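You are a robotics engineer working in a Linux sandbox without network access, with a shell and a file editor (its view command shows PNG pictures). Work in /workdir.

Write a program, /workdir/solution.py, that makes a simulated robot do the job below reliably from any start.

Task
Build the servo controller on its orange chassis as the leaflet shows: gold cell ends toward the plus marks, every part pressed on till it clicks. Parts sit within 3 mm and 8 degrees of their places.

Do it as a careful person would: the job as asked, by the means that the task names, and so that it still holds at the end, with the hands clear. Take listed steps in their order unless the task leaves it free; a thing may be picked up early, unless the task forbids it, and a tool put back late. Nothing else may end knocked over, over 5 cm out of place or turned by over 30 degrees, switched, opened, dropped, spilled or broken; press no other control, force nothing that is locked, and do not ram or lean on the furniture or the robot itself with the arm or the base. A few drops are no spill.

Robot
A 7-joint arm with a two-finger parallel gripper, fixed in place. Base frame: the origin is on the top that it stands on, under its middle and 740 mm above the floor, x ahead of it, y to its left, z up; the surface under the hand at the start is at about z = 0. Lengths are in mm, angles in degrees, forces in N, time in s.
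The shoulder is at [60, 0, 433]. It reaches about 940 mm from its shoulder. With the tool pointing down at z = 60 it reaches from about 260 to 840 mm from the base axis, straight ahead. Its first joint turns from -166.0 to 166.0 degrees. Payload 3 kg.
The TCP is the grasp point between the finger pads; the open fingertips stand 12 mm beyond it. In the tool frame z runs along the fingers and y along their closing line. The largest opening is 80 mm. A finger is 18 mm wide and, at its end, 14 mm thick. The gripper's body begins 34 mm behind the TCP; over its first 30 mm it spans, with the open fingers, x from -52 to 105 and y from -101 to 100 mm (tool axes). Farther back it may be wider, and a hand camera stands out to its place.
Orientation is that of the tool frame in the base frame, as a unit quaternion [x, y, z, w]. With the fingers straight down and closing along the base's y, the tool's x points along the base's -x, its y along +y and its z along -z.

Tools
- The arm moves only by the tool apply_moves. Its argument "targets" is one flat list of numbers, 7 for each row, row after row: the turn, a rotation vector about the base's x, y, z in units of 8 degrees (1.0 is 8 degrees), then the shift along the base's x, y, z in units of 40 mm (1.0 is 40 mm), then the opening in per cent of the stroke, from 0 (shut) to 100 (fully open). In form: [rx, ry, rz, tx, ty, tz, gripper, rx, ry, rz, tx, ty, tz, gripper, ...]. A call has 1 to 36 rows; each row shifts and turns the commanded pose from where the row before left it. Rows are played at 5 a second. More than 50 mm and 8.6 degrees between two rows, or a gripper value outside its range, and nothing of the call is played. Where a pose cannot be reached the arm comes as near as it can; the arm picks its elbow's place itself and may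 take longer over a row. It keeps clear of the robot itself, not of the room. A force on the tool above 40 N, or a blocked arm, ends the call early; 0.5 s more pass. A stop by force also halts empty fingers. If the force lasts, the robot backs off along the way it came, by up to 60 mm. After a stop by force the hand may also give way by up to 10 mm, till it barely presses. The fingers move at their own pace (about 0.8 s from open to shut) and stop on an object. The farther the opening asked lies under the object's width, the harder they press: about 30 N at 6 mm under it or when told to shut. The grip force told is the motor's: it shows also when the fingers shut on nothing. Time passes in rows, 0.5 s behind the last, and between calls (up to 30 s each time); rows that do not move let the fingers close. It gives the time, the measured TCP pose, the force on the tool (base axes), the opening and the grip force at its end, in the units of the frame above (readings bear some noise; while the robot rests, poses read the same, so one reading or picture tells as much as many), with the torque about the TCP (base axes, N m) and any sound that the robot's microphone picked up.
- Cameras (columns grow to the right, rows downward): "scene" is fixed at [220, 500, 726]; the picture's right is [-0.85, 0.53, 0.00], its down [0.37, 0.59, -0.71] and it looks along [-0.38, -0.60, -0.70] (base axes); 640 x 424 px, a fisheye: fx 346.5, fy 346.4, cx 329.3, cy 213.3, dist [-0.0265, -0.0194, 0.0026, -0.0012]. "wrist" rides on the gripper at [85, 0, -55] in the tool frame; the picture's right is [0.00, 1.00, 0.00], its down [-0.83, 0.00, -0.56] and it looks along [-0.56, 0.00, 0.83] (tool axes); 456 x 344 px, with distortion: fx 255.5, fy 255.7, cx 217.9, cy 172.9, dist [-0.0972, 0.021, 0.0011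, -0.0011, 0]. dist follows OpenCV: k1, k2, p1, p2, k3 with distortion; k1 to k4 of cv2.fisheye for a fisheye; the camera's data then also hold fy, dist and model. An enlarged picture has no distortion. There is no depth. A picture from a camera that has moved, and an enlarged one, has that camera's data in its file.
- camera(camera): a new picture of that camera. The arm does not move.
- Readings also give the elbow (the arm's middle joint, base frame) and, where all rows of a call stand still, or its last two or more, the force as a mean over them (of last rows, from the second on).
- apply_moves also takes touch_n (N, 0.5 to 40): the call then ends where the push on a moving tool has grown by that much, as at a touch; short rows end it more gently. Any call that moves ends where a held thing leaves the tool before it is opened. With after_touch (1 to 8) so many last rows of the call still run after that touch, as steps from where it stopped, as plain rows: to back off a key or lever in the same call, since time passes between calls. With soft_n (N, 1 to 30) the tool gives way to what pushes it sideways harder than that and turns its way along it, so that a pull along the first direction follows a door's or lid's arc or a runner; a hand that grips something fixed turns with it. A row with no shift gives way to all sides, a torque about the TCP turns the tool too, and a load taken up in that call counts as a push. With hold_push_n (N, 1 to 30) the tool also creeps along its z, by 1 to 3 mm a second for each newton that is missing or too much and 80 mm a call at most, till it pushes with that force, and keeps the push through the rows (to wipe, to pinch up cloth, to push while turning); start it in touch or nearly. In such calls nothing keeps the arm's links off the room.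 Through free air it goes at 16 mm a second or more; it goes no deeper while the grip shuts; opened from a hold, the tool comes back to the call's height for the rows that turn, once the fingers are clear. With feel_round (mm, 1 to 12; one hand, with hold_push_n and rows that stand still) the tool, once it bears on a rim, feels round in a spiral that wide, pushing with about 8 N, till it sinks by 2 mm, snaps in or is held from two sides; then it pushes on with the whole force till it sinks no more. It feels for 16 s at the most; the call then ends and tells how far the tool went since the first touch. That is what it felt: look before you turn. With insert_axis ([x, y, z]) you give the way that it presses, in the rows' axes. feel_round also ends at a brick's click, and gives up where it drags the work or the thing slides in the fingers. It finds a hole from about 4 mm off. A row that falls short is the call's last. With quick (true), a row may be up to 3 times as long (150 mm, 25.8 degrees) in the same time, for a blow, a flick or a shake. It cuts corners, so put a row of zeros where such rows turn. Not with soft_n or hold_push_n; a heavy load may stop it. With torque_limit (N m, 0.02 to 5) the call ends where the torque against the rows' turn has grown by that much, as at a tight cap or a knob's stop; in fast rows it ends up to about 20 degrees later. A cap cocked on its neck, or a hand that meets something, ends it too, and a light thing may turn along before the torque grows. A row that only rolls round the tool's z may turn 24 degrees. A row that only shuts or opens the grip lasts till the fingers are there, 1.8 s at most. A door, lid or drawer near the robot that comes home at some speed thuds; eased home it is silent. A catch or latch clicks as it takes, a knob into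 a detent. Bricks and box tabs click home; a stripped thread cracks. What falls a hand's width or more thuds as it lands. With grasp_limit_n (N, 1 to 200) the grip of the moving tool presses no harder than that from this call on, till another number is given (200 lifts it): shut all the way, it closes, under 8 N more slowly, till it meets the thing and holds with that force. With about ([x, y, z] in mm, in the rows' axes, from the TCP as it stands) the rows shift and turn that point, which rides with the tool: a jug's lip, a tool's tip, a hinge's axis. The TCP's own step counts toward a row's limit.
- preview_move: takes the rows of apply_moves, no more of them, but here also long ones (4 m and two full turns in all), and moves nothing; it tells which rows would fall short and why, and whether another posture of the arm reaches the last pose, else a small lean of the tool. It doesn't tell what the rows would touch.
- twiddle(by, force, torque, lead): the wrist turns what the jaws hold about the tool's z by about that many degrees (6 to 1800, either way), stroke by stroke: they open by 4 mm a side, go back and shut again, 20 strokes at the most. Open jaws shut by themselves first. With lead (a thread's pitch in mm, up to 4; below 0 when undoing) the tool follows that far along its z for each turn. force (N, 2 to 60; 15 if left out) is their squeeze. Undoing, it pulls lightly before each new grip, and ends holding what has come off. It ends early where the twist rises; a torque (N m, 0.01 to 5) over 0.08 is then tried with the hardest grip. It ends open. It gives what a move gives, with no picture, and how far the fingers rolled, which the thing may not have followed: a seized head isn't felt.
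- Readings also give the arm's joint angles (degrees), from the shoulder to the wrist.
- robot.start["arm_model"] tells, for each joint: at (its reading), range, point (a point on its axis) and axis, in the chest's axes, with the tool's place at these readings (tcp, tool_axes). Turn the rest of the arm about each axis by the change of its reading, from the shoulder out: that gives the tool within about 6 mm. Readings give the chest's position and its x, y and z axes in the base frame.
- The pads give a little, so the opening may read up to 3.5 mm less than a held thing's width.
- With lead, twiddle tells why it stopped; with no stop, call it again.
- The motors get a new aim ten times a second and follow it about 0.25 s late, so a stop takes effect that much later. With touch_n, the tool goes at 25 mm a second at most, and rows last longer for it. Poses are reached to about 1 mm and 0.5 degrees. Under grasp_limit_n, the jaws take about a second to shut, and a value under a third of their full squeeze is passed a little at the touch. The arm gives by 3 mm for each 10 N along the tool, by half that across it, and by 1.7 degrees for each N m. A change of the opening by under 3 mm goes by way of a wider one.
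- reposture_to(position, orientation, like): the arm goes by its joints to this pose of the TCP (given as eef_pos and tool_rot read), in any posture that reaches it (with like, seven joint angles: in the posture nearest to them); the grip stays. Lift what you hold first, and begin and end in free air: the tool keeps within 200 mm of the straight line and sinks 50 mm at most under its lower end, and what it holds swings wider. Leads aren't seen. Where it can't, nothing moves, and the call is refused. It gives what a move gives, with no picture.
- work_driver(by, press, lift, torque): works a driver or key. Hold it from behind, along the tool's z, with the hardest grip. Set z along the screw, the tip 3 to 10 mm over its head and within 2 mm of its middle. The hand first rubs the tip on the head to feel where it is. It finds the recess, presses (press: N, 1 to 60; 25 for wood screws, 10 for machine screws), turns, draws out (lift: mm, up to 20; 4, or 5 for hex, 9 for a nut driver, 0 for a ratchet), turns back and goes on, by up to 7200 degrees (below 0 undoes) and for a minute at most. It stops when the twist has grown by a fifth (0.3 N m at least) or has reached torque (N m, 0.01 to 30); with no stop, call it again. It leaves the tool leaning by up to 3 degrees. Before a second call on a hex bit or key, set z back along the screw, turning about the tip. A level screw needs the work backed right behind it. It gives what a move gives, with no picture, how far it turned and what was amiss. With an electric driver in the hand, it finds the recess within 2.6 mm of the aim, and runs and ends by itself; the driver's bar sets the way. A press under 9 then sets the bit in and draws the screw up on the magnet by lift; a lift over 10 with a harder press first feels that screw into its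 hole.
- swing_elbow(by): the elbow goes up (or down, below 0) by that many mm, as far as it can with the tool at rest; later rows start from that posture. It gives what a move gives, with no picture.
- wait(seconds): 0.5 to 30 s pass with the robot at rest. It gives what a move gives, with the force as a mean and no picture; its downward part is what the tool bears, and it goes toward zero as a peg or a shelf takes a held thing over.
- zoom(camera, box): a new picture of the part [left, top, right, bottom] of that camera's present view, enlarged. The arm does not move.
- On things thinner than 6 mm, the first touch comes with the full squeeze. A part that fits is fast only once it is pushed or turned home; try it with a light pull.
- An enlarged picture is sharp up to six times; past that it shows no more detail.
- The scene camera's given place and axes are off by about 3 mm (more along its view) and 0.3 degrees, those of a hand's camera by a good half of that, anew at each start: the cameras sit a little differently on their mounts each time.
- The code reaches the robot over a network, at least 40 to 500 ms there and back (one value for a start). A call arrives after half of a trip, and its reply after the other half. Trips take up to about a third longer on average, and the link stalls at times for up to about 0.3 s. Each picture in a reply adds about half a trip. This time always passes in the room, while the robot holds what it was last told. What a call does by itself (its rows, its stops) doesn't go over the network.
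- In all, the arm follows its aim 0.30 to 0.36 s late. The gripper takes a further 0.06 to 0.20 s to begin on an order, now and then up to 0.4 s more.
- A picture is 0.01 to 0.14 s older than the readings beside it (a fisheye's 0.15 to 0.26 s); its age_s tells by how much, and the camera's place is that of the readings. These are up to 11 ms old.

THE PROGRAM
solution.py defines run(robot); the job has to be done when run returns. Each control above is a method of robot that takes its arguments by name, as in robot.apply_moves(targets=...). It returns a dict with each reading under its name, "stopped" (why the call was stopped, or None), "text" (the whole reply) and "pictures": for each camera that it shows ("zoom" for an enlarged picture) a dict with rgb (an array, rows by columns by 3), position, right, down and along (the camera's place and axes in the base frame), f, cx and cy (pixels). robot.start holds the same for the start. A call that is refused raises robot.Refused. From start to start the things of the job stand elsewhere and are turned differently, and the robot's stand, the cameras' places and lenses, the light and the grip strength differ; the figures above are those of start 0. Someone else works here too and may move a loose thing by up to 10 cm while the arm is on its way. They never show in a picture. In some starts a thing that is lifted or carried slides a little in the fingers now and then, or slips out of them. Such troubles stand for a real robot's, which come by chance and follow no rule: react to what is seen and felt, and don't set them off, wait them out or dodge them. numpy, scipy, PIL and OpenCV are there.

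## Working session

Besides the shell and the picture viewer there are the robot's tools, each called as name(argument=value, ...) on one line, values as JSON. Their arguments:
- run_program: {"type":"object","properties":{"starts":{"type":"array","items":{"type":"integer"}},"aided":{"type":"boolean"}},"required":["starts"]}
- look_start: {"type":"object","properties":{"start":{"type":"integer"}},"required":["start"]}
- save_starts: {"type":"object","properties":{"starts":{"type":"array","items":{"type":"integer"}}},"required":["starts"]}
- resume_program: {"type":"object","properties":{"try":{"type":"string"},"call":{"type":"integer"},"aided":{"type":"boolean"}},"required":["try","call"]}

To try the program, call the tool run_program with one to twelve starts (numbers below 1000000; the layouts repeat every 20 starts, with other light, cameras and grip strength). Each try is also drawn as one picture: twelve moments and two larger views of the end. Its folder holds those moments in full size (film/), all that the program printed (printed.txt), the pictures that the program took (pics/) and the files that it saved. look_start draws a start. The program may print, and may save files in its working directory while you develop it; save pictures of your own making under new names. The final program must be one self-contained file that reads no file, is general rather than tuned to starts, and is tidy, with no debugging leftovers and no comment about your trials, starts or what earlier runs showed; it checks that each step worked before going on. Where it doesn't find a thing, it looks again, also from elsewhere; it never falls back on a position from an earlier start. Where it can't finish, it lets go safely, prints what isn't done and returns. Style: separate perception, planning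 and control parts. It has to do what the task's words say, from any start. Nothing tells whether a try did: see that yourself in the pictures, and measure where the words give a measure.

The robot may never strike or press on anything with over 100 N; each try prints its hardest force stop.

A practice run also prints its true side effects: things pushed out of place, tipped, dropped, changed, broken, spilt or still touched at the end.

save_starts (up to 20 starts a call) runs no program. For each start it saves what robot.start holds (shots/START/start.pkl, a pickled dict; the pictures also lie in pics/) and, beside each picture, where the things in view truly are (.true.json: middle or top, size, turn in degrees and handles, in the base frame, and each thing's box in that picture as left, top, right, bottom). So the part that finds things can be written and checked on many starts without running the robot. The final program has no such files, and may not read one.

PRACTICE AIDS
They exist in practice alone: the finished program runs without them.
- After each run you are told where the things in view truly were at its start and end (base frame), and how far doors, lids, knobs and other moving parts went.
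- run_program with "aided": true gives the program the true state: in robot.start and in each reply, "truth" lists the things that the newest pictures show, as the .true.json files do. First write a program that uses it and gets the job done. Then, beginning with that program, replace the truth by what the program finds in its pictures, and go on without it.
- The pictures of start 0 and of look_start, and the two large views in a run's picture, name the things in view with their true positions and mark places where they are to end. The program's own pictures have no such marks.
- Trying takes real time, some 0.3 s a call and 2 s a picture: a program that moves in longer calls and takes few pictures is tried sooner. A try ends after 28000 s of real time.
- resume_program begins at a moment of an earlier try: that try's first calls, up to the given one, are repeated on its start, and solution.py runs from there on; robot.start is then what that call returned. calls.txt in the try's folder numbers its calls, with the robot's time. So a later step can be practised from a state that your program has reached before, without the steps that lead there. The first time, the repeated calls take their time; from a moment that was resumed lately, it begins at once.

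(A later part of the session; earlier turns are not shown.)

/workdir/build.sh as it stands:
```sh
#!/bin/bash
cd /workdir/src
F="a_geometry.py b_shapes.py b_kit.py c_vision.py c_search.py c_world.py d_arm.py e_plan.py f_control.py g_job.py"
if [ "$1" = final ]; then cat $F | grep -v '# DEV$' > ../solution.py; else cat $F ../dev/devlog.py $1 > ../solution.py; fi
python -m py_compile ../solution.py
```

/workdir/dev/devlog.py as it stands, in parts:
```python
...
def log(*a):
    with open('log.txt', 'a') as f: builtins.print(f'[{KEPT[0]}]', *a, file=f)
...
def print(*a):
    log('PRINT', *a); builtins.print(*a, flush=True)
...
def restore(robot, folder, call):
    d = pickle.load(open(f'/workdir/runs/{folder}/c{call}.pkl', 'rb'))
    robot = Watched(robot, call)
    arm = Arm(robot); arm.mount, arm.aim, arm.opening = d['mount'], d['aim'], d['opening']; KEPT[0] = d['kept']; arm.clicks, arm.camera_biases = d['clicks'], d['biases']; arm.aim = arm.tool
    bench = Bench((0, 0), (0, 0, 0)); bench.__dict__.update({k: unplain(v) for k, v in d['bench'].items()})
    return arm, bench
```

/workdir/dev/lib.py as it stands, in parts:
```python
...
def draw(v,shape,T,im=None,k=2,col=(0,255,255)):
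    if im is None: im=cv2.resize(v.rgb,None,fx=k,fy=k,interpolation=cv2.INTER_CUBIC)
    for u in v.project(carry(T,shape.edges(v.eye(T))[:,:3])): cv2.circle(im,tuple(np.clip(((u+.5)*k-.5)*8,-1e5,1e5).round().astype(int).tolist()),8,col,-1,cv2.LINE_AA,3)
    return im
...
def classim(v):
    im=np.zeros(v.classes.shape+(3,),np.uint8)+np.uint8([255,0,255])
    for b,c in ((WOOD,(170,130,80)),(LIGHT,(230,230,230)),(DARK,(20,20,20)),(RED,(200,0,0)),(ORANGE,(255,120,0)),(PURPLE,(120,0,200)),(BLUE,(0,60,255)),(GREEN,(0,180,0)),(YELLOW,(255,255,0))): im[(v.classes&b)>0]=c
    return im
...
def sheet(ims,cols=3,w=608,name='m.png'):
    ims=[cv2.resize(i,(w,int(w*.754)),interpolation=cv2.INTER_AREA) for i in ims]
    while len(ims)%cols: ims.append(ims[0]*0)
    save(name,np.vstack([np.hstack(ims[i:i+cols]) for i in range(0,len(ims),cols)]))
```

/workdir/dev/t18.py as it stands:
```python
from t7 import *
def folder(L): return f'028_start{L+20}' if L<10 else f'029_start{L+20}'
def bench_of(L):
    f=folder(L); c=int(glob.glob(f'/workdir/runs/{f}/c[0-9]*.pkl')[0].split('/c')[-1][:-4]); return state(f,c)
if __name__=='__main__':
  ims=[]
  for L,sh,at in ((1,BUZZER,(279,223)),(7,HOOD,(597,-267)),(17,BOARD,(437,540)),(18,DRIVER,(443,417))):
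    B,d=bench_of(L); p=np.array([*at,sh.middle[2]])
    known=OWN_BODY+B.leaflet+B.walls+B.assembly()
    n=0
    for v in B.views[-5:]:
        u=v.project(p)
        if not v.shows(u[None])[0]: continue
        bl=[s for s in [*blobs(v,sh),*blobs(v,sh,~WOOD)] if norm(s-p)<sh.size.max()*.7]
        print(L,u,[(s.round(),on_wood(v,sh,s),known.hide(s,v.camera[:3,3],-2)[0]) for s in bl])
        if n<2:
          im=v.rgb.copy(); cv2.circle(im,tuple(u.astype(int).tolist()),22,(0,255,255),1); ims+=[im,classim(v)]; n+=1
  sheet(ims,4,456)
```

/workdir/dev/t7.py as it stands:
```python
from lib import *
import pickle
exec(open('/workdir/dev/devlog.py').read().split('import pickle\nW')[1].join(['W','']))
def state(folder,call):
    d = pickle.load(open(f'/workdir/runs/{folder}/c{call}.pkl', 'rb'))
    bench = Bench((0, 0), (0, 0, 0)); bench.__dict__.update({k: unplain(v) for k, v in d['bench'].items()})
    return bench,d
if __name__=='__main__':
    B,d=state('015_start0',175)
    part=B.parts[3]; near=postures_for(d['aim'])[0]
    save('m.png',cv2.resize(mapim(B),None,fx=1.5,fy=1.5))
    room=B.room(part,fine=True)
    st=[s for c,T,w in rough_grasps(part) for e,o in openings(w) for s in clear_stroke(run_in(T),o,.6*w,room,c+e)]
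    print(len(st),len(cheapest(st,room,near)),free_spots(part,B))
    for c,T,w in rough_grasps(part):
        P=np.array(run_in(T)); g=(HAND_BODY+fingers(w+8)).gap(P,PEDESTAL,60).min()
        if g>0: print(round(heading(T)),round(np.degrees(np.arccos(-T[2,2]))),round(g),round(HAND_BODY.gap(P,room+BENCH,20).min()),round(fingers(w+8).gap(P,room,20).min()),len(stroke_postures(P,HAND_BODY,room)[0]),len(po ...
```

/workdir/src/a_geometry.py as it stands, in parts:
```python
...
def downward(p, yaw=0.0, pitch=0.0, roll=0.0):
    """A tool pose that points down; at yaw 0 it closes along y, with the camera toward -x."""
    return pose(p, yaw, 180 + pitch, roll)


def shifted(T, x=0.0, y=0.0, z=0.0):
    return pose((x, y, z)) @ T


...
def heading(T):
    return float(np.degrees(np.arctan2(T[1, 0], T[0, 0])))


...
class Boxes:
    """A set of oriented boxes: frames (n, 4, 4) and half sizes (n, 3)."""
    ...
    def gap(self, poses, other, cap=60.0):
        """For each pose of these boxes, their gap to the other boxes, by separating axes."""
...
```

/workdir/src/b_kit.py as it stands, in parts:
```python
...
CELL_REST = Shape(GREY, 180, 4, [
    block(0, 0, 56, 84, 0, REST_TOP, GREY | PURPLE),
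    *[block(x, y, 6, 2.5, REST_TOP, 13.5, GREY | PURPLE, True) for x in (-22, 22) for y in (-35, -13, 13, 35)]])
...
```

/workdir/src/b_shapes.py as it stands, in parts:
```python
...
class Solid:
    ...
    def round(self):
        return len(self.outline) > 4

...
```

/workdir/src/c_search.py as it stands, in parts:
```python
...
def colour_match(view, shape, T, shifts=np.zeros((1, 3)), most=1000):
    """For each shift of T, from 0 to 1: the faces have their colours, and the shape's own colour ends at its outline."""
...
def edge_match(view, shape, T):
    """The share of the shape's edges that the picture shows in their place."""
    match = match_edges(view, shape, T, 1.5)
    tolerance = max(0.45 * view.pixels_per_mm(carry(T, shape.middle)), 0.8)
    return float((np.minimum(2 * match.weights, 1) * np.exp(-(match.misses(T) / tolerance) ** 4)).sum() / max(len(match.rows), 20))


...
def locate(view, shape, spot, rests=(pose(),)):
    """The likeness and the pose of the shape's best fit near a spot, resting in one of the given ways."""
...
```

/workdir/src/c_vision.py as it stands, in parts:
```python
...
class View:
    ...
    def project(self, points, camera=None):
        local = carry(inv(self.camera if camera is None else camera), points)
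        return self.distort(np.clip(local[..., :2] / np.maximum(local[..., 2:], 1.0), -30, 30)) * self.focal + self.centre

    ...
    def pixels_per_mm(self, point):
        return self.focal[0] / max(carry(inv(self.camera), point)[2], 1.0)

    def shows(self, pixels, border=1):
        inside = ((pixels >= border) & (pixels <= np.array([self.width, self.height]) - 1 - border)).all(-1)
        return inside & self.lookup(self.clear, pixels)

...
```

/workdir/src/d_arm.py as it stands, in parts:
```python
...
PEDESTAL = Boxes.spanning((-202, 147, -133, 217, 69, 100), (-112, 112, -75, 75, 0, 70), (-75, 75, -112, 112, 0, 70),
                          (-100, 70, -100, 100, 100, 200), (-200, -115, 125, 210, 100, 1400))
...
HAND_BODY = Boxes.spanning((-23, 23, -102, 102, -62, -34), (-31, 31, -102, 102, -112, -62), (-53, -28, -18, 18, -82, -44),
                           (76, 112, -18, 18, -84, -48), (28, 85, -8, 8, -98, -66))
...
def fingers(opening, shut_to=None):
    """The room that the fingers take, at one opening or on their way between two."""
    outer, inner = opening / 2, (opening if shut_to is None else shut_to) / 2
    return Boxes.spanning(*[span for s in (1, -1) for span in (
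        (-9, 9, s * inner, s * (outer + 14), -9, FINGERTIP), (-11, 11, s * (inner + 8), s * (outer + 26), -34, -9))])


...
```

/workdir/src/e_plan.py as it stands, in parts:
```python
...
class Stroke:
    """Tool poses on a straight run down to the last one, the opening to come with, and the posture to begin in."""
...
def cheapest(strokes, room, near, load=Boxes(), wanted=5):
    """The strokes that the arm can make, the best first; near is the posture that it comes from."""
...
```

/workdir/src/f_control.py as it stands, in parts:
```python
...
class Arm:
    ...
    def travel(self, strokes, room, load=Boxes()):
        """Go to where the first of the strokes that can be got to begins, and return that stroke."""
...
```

View /workdir/dev/m.png

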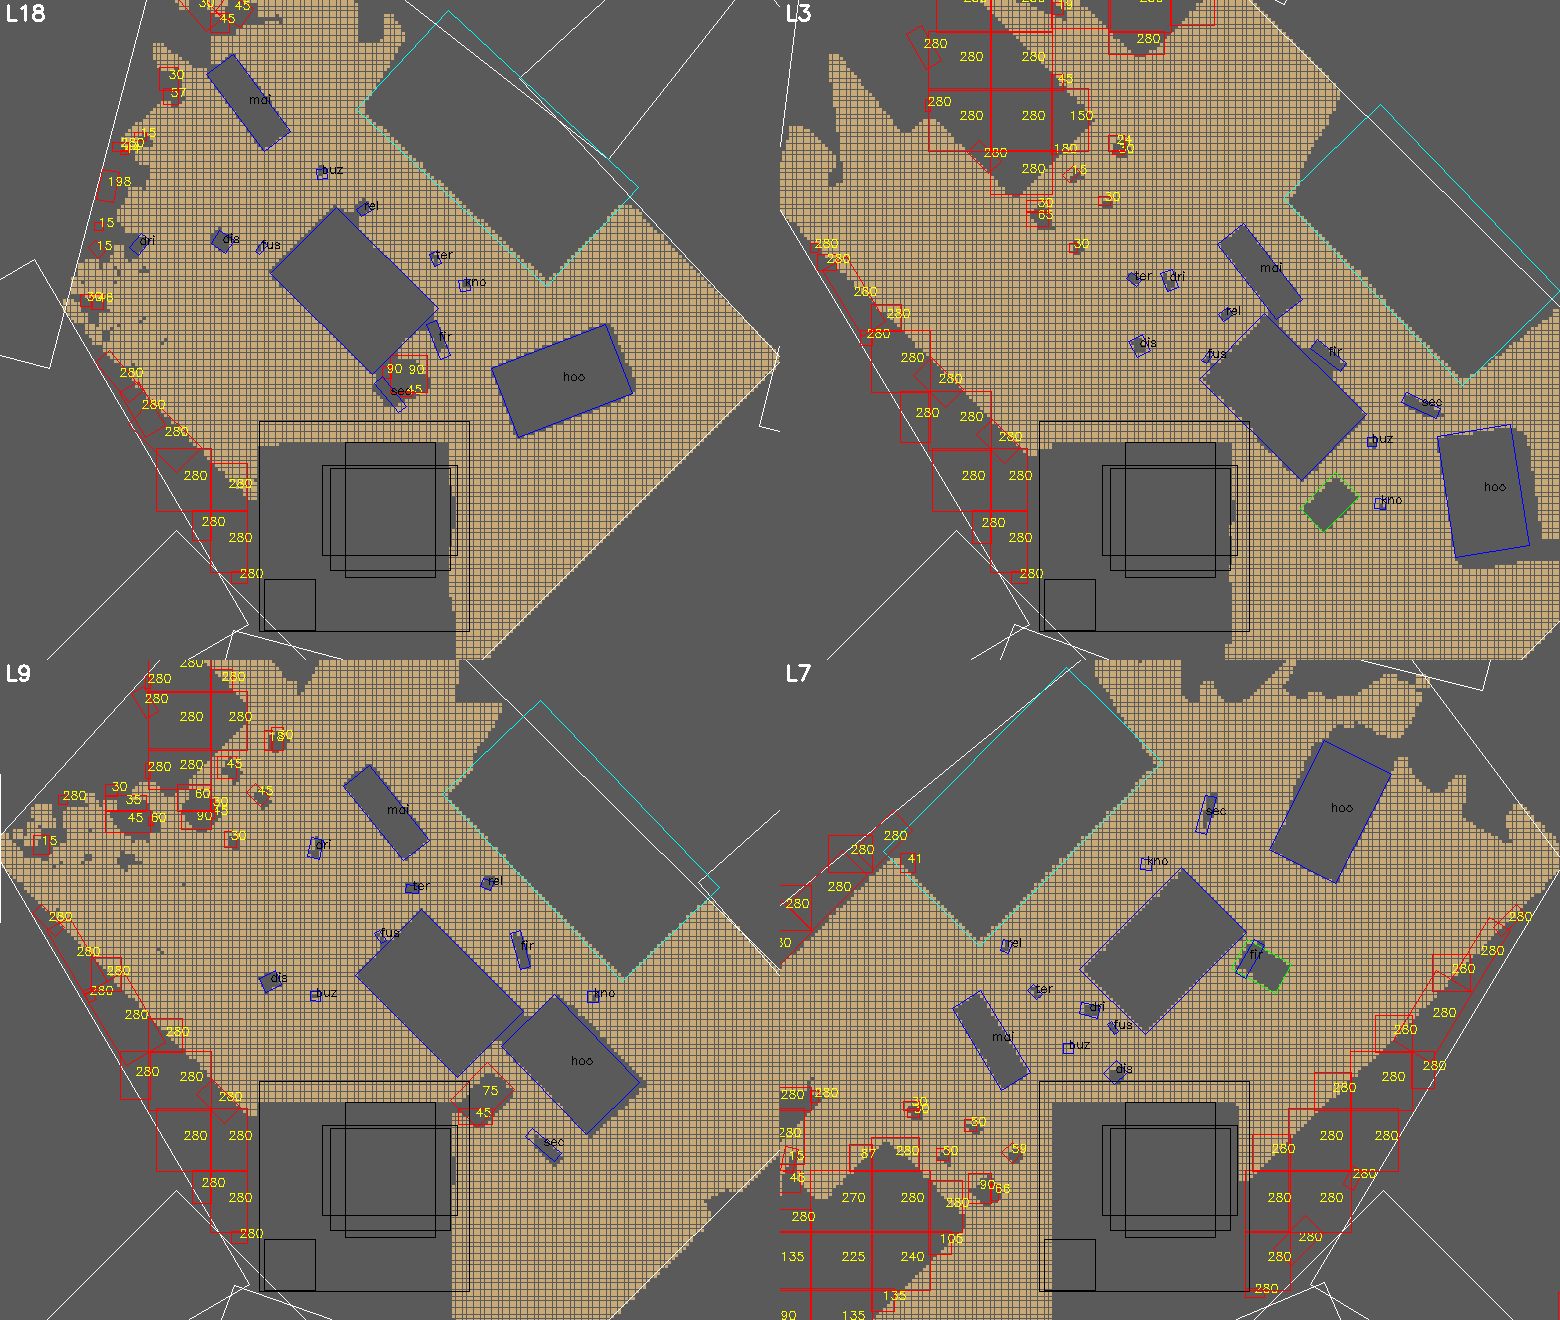

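```bash
cd /workdir/runs; head -c 2500 008_start0/printed.txt; echo; echo; head -c 1500 005_start0/printed.txt; grep -c preview 008_start0/calls.txt
```

```text
rep [260.   0. 200.] [ -97.8  -14.6   83.5  165.3 -137.5  -21.7  -55. ] -> [-97.1, -15.3, 82.0, 166.1, -135.0, -21.9, -58.3] [259.6, 0.2, 199.7] None 4.5
t: 5.8
eef_pos: [259.6, 0.2, 199.7]
tool_rot: [1.0, 0.001, 0.002, -0.001]
wrist_force: [-0.3, 0.9, -0.9]
ft_torque: [0.0, -0.01, 0.03]
gripper_width: 79.8
grasp_force: 0.1
joint angles: [-97.1, -15.3, 82.0, 166.1, -135.0, -21.9, -58.3]
elbow: [148.1, 57.1, 739.6]
chest position: [-0.2, -0.0, 432.9]
chest axes: [[1.0, 0.0, 0.0], [0.0, 1.0, 0.0], [0.0, 0.0, 1.0]]
rep [238.   0. 120.] [ -45.6   16.3   20.2  169.1 -129.     7.2  -77. ] -> [-44.1, 16.4, 19.1, 168.8, -130.1, 6.7, -75.4] [238.1, 0.3, 119.9] None 2.7
  go [238, 0, 60] [238.4, 0.1, 60.4] [-47.9, 34.1, 21.2, 162.0, -140.4, 18.3, -68.2] None
  pv [-5, 0, 0] would fall short: row 7, 8, 9, 10, 11, 12, 13, 14, 15, 16, 17, 18, 19, 20 (row 7: the arm would meet the robot's body; short by 5.0 mm and 0.0 degrees; no clear posture reaches the last pose from here)
  pv [0, 0, -5] every row is in reach
[-47.9, 34.1, 21.2, 162.0, -140.4, 18.3, -68.2]
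  go [238, -100, 60] [237.6, -100.6, 60.0] [-53.2, 32.2, 8.3, 155.2, -148.9, 8.2, -77.0] None
  go [238, 100, 60] [238.0, 99.4, 60.3] [-37.9, 39.6, 33.9, 162.5, -127.7, 26.5, -59.8] None
  pv [-5, 0, 0] would fall short: row 12, 13, 14, 15, 16, 17, 18, 19, 20 (row 12: the arm would meet the robot's body; short by 4.0 mm and 0.0 degrees; no clear posture reaches the last pose from here)
  go [238, 0, 120] [238.1, 0.6, 120.5] [-47.2, 16.4, 21.5, 169.3, -128.6, 7.4, -77.7] None
  pv [-5, 0, 0] would fall short: row 6, 7, 8, 9, 10, 11, 12, 13, 14, 15, 16, 17, 18, 19, 20 (row 6: the arm would meet the robot's body; short by 5.0 mm and 0.0 degrees; no clear posture reaches the last pose from here)
rep [294.   0. 120.] [ -31.2   16.8    9.5  164.3 -109.1    2.9   -3. ] -> [-31.1, 16.8, 9.4, 164.5, -108.3, 3.0, -3.7] [293.8, 0.3, 119.9] None 2.8
  go [294, 0, 60] [293.9, 0.1, 59.8] [-39.1, 33.5, 17.6, 155.5, -127.9, 12.4, 14.1] None
  pv [-5, 0, 0] would fall short: row 7, 8, 9, 10, 11, 12, 13, 14, 15, 16, 17, 18, 19, 20 (row 7: the arm would meet the robot's body; short by 5.0 mm and 0.0 degrees; no clear posture reaches the last pose from here)
rep [294.   0. 120.] [ -31.2   16.8    9.5  164.3 -109.1    2.9 -183. ] -> [-26.9, 16.8, 5.5, 164.1, -109.4, 1.7, -182.2] [293.7, -0.3, 120.1] None 5.6
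  go [294, 0, 60] [294.3, 0.9, 59.9] [-37.6, 33.4, 16.6, 155.2, -128.5, 11.7, -164.4] None
  pv [-5, 0, 0] would fall short: row

[235, -50, 30] 0 would fall short: row 2, 3 (row 2: joint 4 at its end (1 is at the shoulder); short by 79.0 mm and 0.0 degrees; no clear posture reaches the last pose from here; it does with the tool turned by [0.0, 15.0, 0.0] degrees about the base axes)
[235, -50, 30] 90 would fall short: row 2, 3 (row 2: joint 4 at its end (1 is at the shoulder); short by 79.0 mm and 0.0 degrees; no clear posture reaches the last pose from here; it does with the tool turned by [0.0, 15.0, 0.0] degrees about the base axes)
[235, -50, 30] -90 would fall short: row 2, 3 (row 2: joint 4 at its end (1 is at the shoulder); short by 79.0 mm and 0.0 degrees; no clear posture reaches the last pose from here; it does with the tool turned by [0.0, 15.0, 0.0] degrees about the base axes)
[235, -50, 30] 179 would fall short: row 1, 2, 3 (row 1: joint 4, 7 at its end (1 is at the shoulder); short by 2.0 mm and 18.0 degrees; another posture of the arm reaches the last pose)
[235, 0, 30] 0 would fall short: row 2, 3 (row 2: joint 4 at its end (1 is at the shoulder); short by 90.0 mm and 0.0 degrees; no clear posture reaches the last pose from here; it does with the tool turned by [-21.0, 21.0, 0.0] degrees about the base axes)
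[235, 0, 30] 90 would fall short: row 2, 3 (row 2: joint 4 at its end (1 is at the shoulder); short by 91.0 mm and 0.0 degrees; no clear posture reaches the last pose from here; it does with the tool turned by [-21.0, 21.0, 0.0] degrees about the base axes)
[235, 0, 30] 179 would f6
```

```bash
cd /workdir/dev; export OMP_NUM_THREADS=1; export PYTHONPATH=.:$PYTHONPATH; cat > t21.py <<'EOF'
from dry import *
ims=[]
for L,at in ((16,(235,-105)),(18,(215,-25)),(9,(120,-155))):
    f=folder(L); p=np.array([*at,4.]); n=0
    for k in range(1,200):
        try: v=pv(f,k)
        except Exception: break
        u=v.project(p)
        if v.shows(u[None],20)[0] and v.pixels_per_mm(p)>1.3 and n<3:
            s,T=locate(v,CELL_REST,p); builtins.print(L,k,round(v.pixels_per_mm(p),1),round(s,2),None if T is None else (T[:2,3],round(heading(T)),colour_match(v,CELL_REST,T),edge_match(v,CELL_REST,T)))
            ims+=[draw(v,CELL_REST,T) if T is not None else v.rgb,classim(v)]; n+=1
sheet(ims,4,456)
EOF
python t21.py
```

```text
16 19 1.3 0.73 (array([ 228.55, -113.5 ]), 91, array([0.81]), 0.6667557605739243)
16 24 2.9 0.69 (array([ 253.79, -113.33]), 91, array([0.84]), 0.5615531516330172)
18 22 2.9 0.78 (array([208.66, -20.16]), 38, array([0.94]), 0.6510978220393336)
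18 45 2.9 0.79 (array([208.69, -20.16]), 38, array([0.95]), 0.6585400409417094)
18 79 2.7 0.5 (array([221.75, -37.42]), 42, array([0.66]), 0.37077300433582994)
```

View /workdir/dev/m.png

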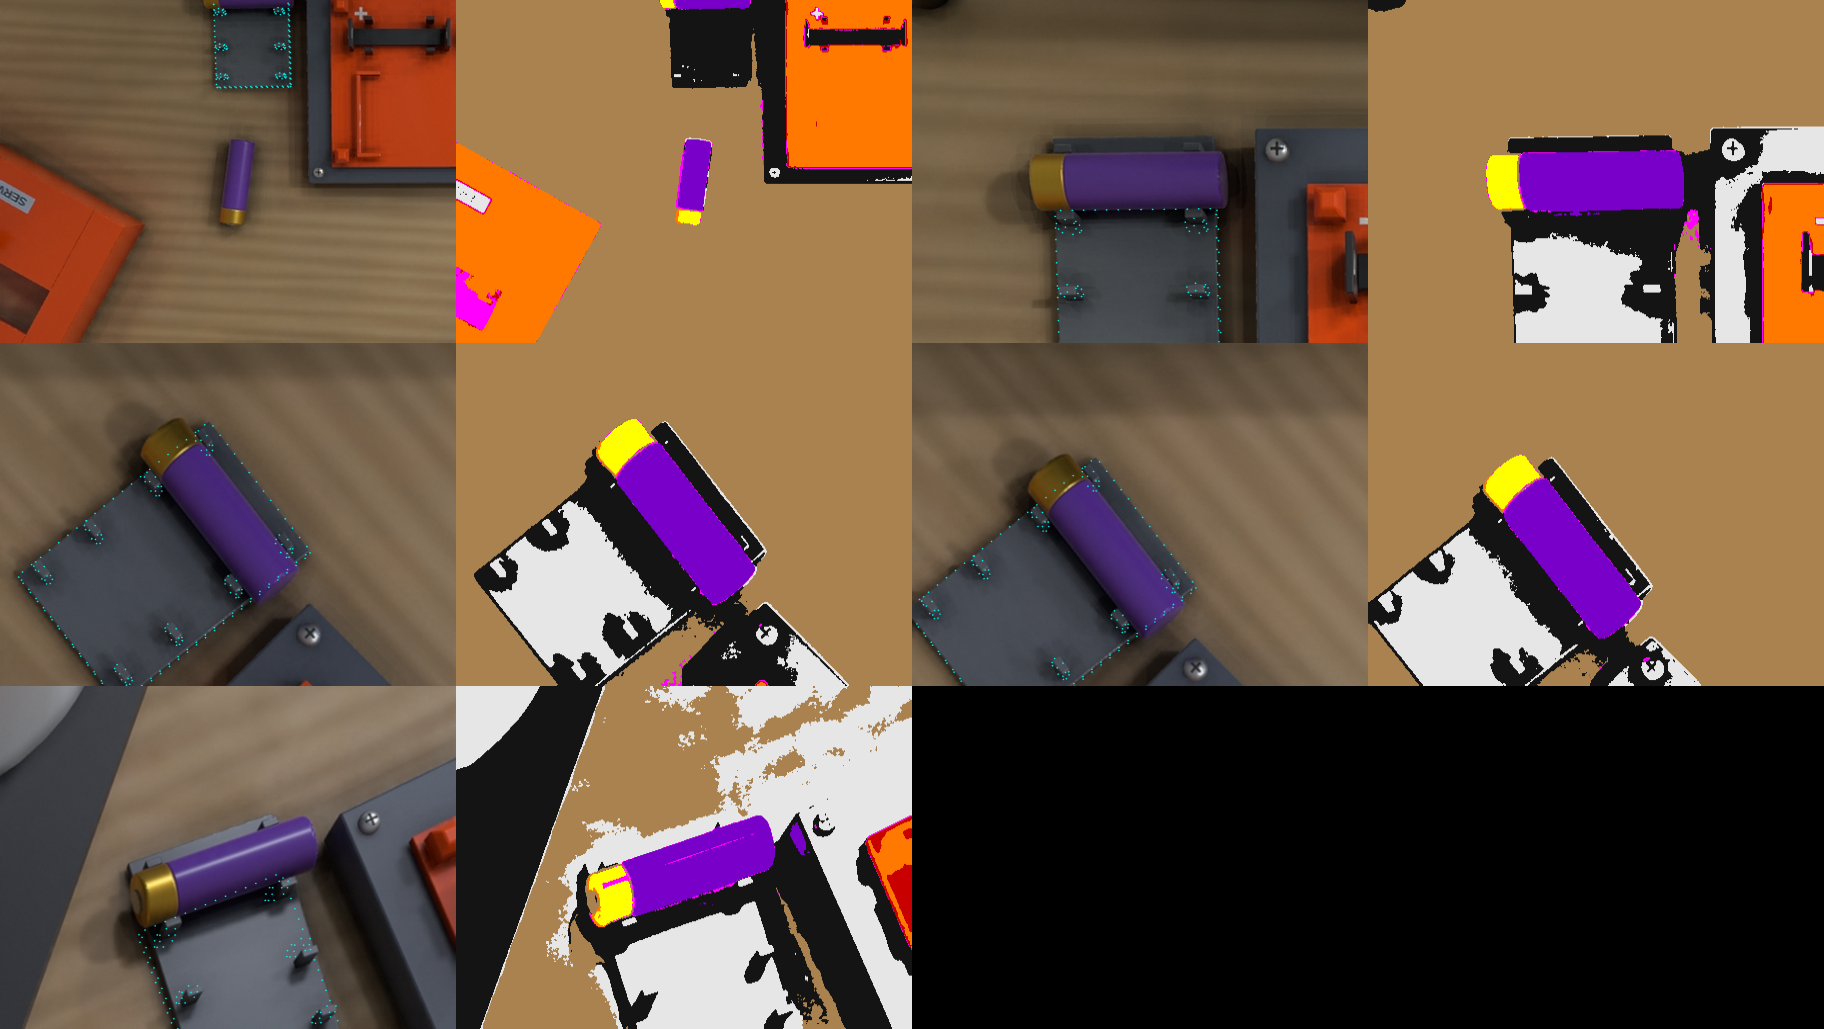

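```bash
cd /workdir; ls runs/029_start35/*.pkl runs/028_start21/*.pkl; cat > dev/exp3.py <<'EOF'

def run(robot):
    import glob
    f = '029_start33'
    c = int(glob.glob(f'/workdir/runs/{f}/c[0-9]*.pkl')[0].split('/c')[-1][:-4])
    arm, bench = restore(robot, f, c)
    room = bench.room()
    names = ['low body', 'body', 'bump', 'camera', 'bracket']
    for edge, (p, toward) in {'front': ((300, 90), (-1, 0)), 'right': ((20, -290), (0, 1))}.items():
        base = np.degrees(np.arctan2(-toward[1], -toward[0]))
        for yaw, pitch, z in ((0, 0, 20), (180, 0, 20), (90, 0, 20), (0, 46, 20), (0, 36, 20), (180, -28, 20), (30, 40, 20), (150, -20, 20), (45, 0, 20)):
            T = downward((*p, z), base + yaw, pitch)
            try:
                st = cheapest([Stroke(np.array([shifted(T, z=130), shifted(T, z=60)]), 40, 0)], room, arm.posture)
                arm.travel(st, room)
            except Trouble as e:
                log(edge, yaw, pitch, 'no', e); continue
            d = np.array([*toward, 0.])
            def probe(first, step, n):
                rows = [0, 0, 0, 0, 0, -130 / 40, 50] + [0, 0, 0, *(d * first / 40), 50] + [0, 0, 0, *(d * step / 40), 50] * n
                r = arm.robot.preview_move(targets=[float(x) for x in rows])['text']
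                m = re.search(r'\(row (\d+): ([^;]*)', r)
                return (first + (int(m[1]) - 3) * step, m[2]) if m else (None, r[:80])
            s, why = probe(0, 5, 34)
            if s is not None and s >= 0:
                s2, why2 = probe(s - 3, 1, 12)
                s = s if s2 is None else s2
                E = shifted(T, *(d * s))
                g = {n: round(Boxes(HAND_BODY.frames[i], HAND_BODY.halves[i]).gap(E, PEDESTAL, 90)[0], 1) for i, n in enumerate(names)}
                log(edge, yaw, pitch, 'T20', round(T[2, 0], 2), E[:2, 3], why, g, 'fingers', round(fingers(40).gap(E, PEDESTAL, 90)[0], 1))
            else:
                log(edge, yaw, pitch, s, why)
EOF
./build.sh ../dev/exp3.py; ls runs/029_start33/*.pkl
```

```text
runs/028_start21/bench.pkl
runs/028_start21/c94.pkl
runs/029_start35/bench.pkl
runs/029_start35/c97.pkl
runs/029_start33/bench.pkl
runs/029_start33/c139.pkl
```

resume_program(try="029_start33", call=139)

```text
start 33: the program ran to its end; ended at 181 s after 53 calls; force stops 0; side effects: none; picture: runs/030_start33/film.png
truly, at the start (base frame, mm): main board middle [410.0, 362.0, 26.0], turned -104.0 degrees; display module middle [313.0, 414.0, 9.0], turned 41.0 degrees; driver module middle [361.0, 180.0, 11.0], turned 172.0 degrees; relay middle [231.0, 325.0, 11.0], turned -140.0 degrees; fuse middle [40.0, 319.0, 10.0], turned 98.0 degrees; terminal block middle [117.0, 302.0, 10.0], turned -169.0 degrees; lithium cell middle [450.0, 81.0, 9.0], turned -103.0 degrees; lithium cell middle [397.0, 112.0, 9.0], turned -87.0 degrees; controller hood middle [356.0, -136.0, 29.0], turned -96.0 degrees; knob middle [243.0, -106.0, 9.0], turned 39.0 degrees; servo controller leaflet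 middle [592.0, 109.0, 133.0], turned -92.0 degrees; joint servo middle [282.0, 580.0, 16.0], turned 96.0 degrees
truly, at the end (base frame, mm): main board middle [410.0, 362.0, 26.0], turned -104.0 degrees; display module middle [313.0, 414.0, 9.0], turned 41.0 degrees; driver module middle [361.0, 180.0, 11.0], turned 172.0 degrees; relay middle [231.0, 325.0, 11.0], turned -140.0 degrees; fuse middle [40.0, 319.0, 10.0], turned 98.0 degrees; terminal block middle [117.0, 302.0, 10.0], turned -169.0 degrees; lithium cell middle [450.0, 81.0, 9.0], turned -103.0 degrees; lithium cell middle [397.0, 112.0, 9.0], turned -87.0 degrees; controller hood middle [356.0, -136.0, 29.0], turned -96.0 degrees; knob middle [243.0, -106.0, 9.0], turned 39.0 degrees; cell rest middle [195.0, -30.0, 7.0], turned -90.0 degrees
```

```bash
cd /workdir; sed 's/np.float64//g' runs/030_start33/log.txt | cut -c1-220
```

```text
[109] front 0 0 T20 -0.0 [254.  90.] the arm would meet the robot's body {'low body': (84.0), 'body': (76.0), 'bump': (90.0), 'camera': (-5.0), 'bracket': (22.0)} fingers 90.0
[109] front 180 0 T20 -0.0 [197.  90.] the arm would meet the robot's body {'low body': (27.0), 'body': (19.0), 'bump': (-3.0), 'camera': (90.0), 'bracket': (78.0)} fingers 39.0
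[109] front 90 0 T20 -0.0 [249.  90.] the arm would meet the robot's body {'low body': (0.0), 'body': (0.0), 'bump': (84.0), 'camera': (84.0), 'bracket': (90.0)} fingers 56.0
[109] front 0 46 T20 0.72 [150.  90.] the arm would meet the robot's body {'low body': (14.3), 'body': (26.1), 'bump': (65.3), 'camera': (8.0), 'bracket': (12.6)} fingers 23.1
[109] front 0 36 T20 0.59 [169.  90.] the arm would meet the robot's body {'low body': (23.6), 'body': (33.4), 'bump': (74.6), 'camera': (3.5), 'bracket': (14.2)} fingers 35.6
[109] front 180 -28 T20 -0.47 [174.  90.] the arm would meet the robot's body {'low body': (23.8), 'body': (28.7), 'bump': (0.9), 'camera': (90.0), 'bracket': (82.7)} fingers 35.8
[109] front 30 40 T20 0.64 [178.  90.] the arm would meet the robot's body {'low body': (-8.4), 'body': (-6.1), 'bump': (72.2), 'camera': (5.6), 'bracket': (23.2)} fingers 25.2
[109] front 150 -20 T20 -0.34 [194.  90.] the arm would meet the robot's body {'low body': (-9.3), 'body': (-10.9), 'bump': (7.9), 'camera': (90.0), 'bracket': (85.3)} fingers 28.0
[109] DEV [   8.7   17.5   18.6  150.4  156.8  -14.1 -176. ] [   2.1   17.6   28.5  152.5  144.1  -14.3 -160.6]
[109] front 45 0 T20 -0.0 [231.  90.] the arm would meet the robot's body {'low body': (-4.4), 'body': (-10.0), 'bump': (90.0), 'camera': (-7.9), 'bracket': (18.2)} fingers 43.7
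[109] right 0 0 T20 -0.0 [  20. -237.] the arm would meet the robot's body {'low body': (81.0), 'body': (73.0), 'bump': (90.0), 'camera': (-8.0), 'bracket': (19.0)} fingers 90.0
[109] right 180 0 no there is no clear way for the arm
[109] right 90 0 T20 -0.0 [  20. -231.] the arm would meet the robot's body {'low body': (-4.0), 'body': (-4.0), 'bump': (80.0), 'camera': (80.0), 'bracket': (90.0)} fingers 52.0
[109] right 0 46 no there is no clear way for the arm
[109] right 0 36 no there is no clear way for the arm
[109] right 180 -28 no there is no clear way for the arm
[109] right 30 40 no there is no clear way for the arm
[109] right 150 -20 no there is no clear way for the arm
[109] right 45 0 T20 -0.0 [  20. -214.] the arm would meet the robot's body {'low body': (-7.4), 'body': (-13.0), 'bump': (88.1), 'camera': (-10.9), 'bracket': (15.2)} fingers 40.7
```

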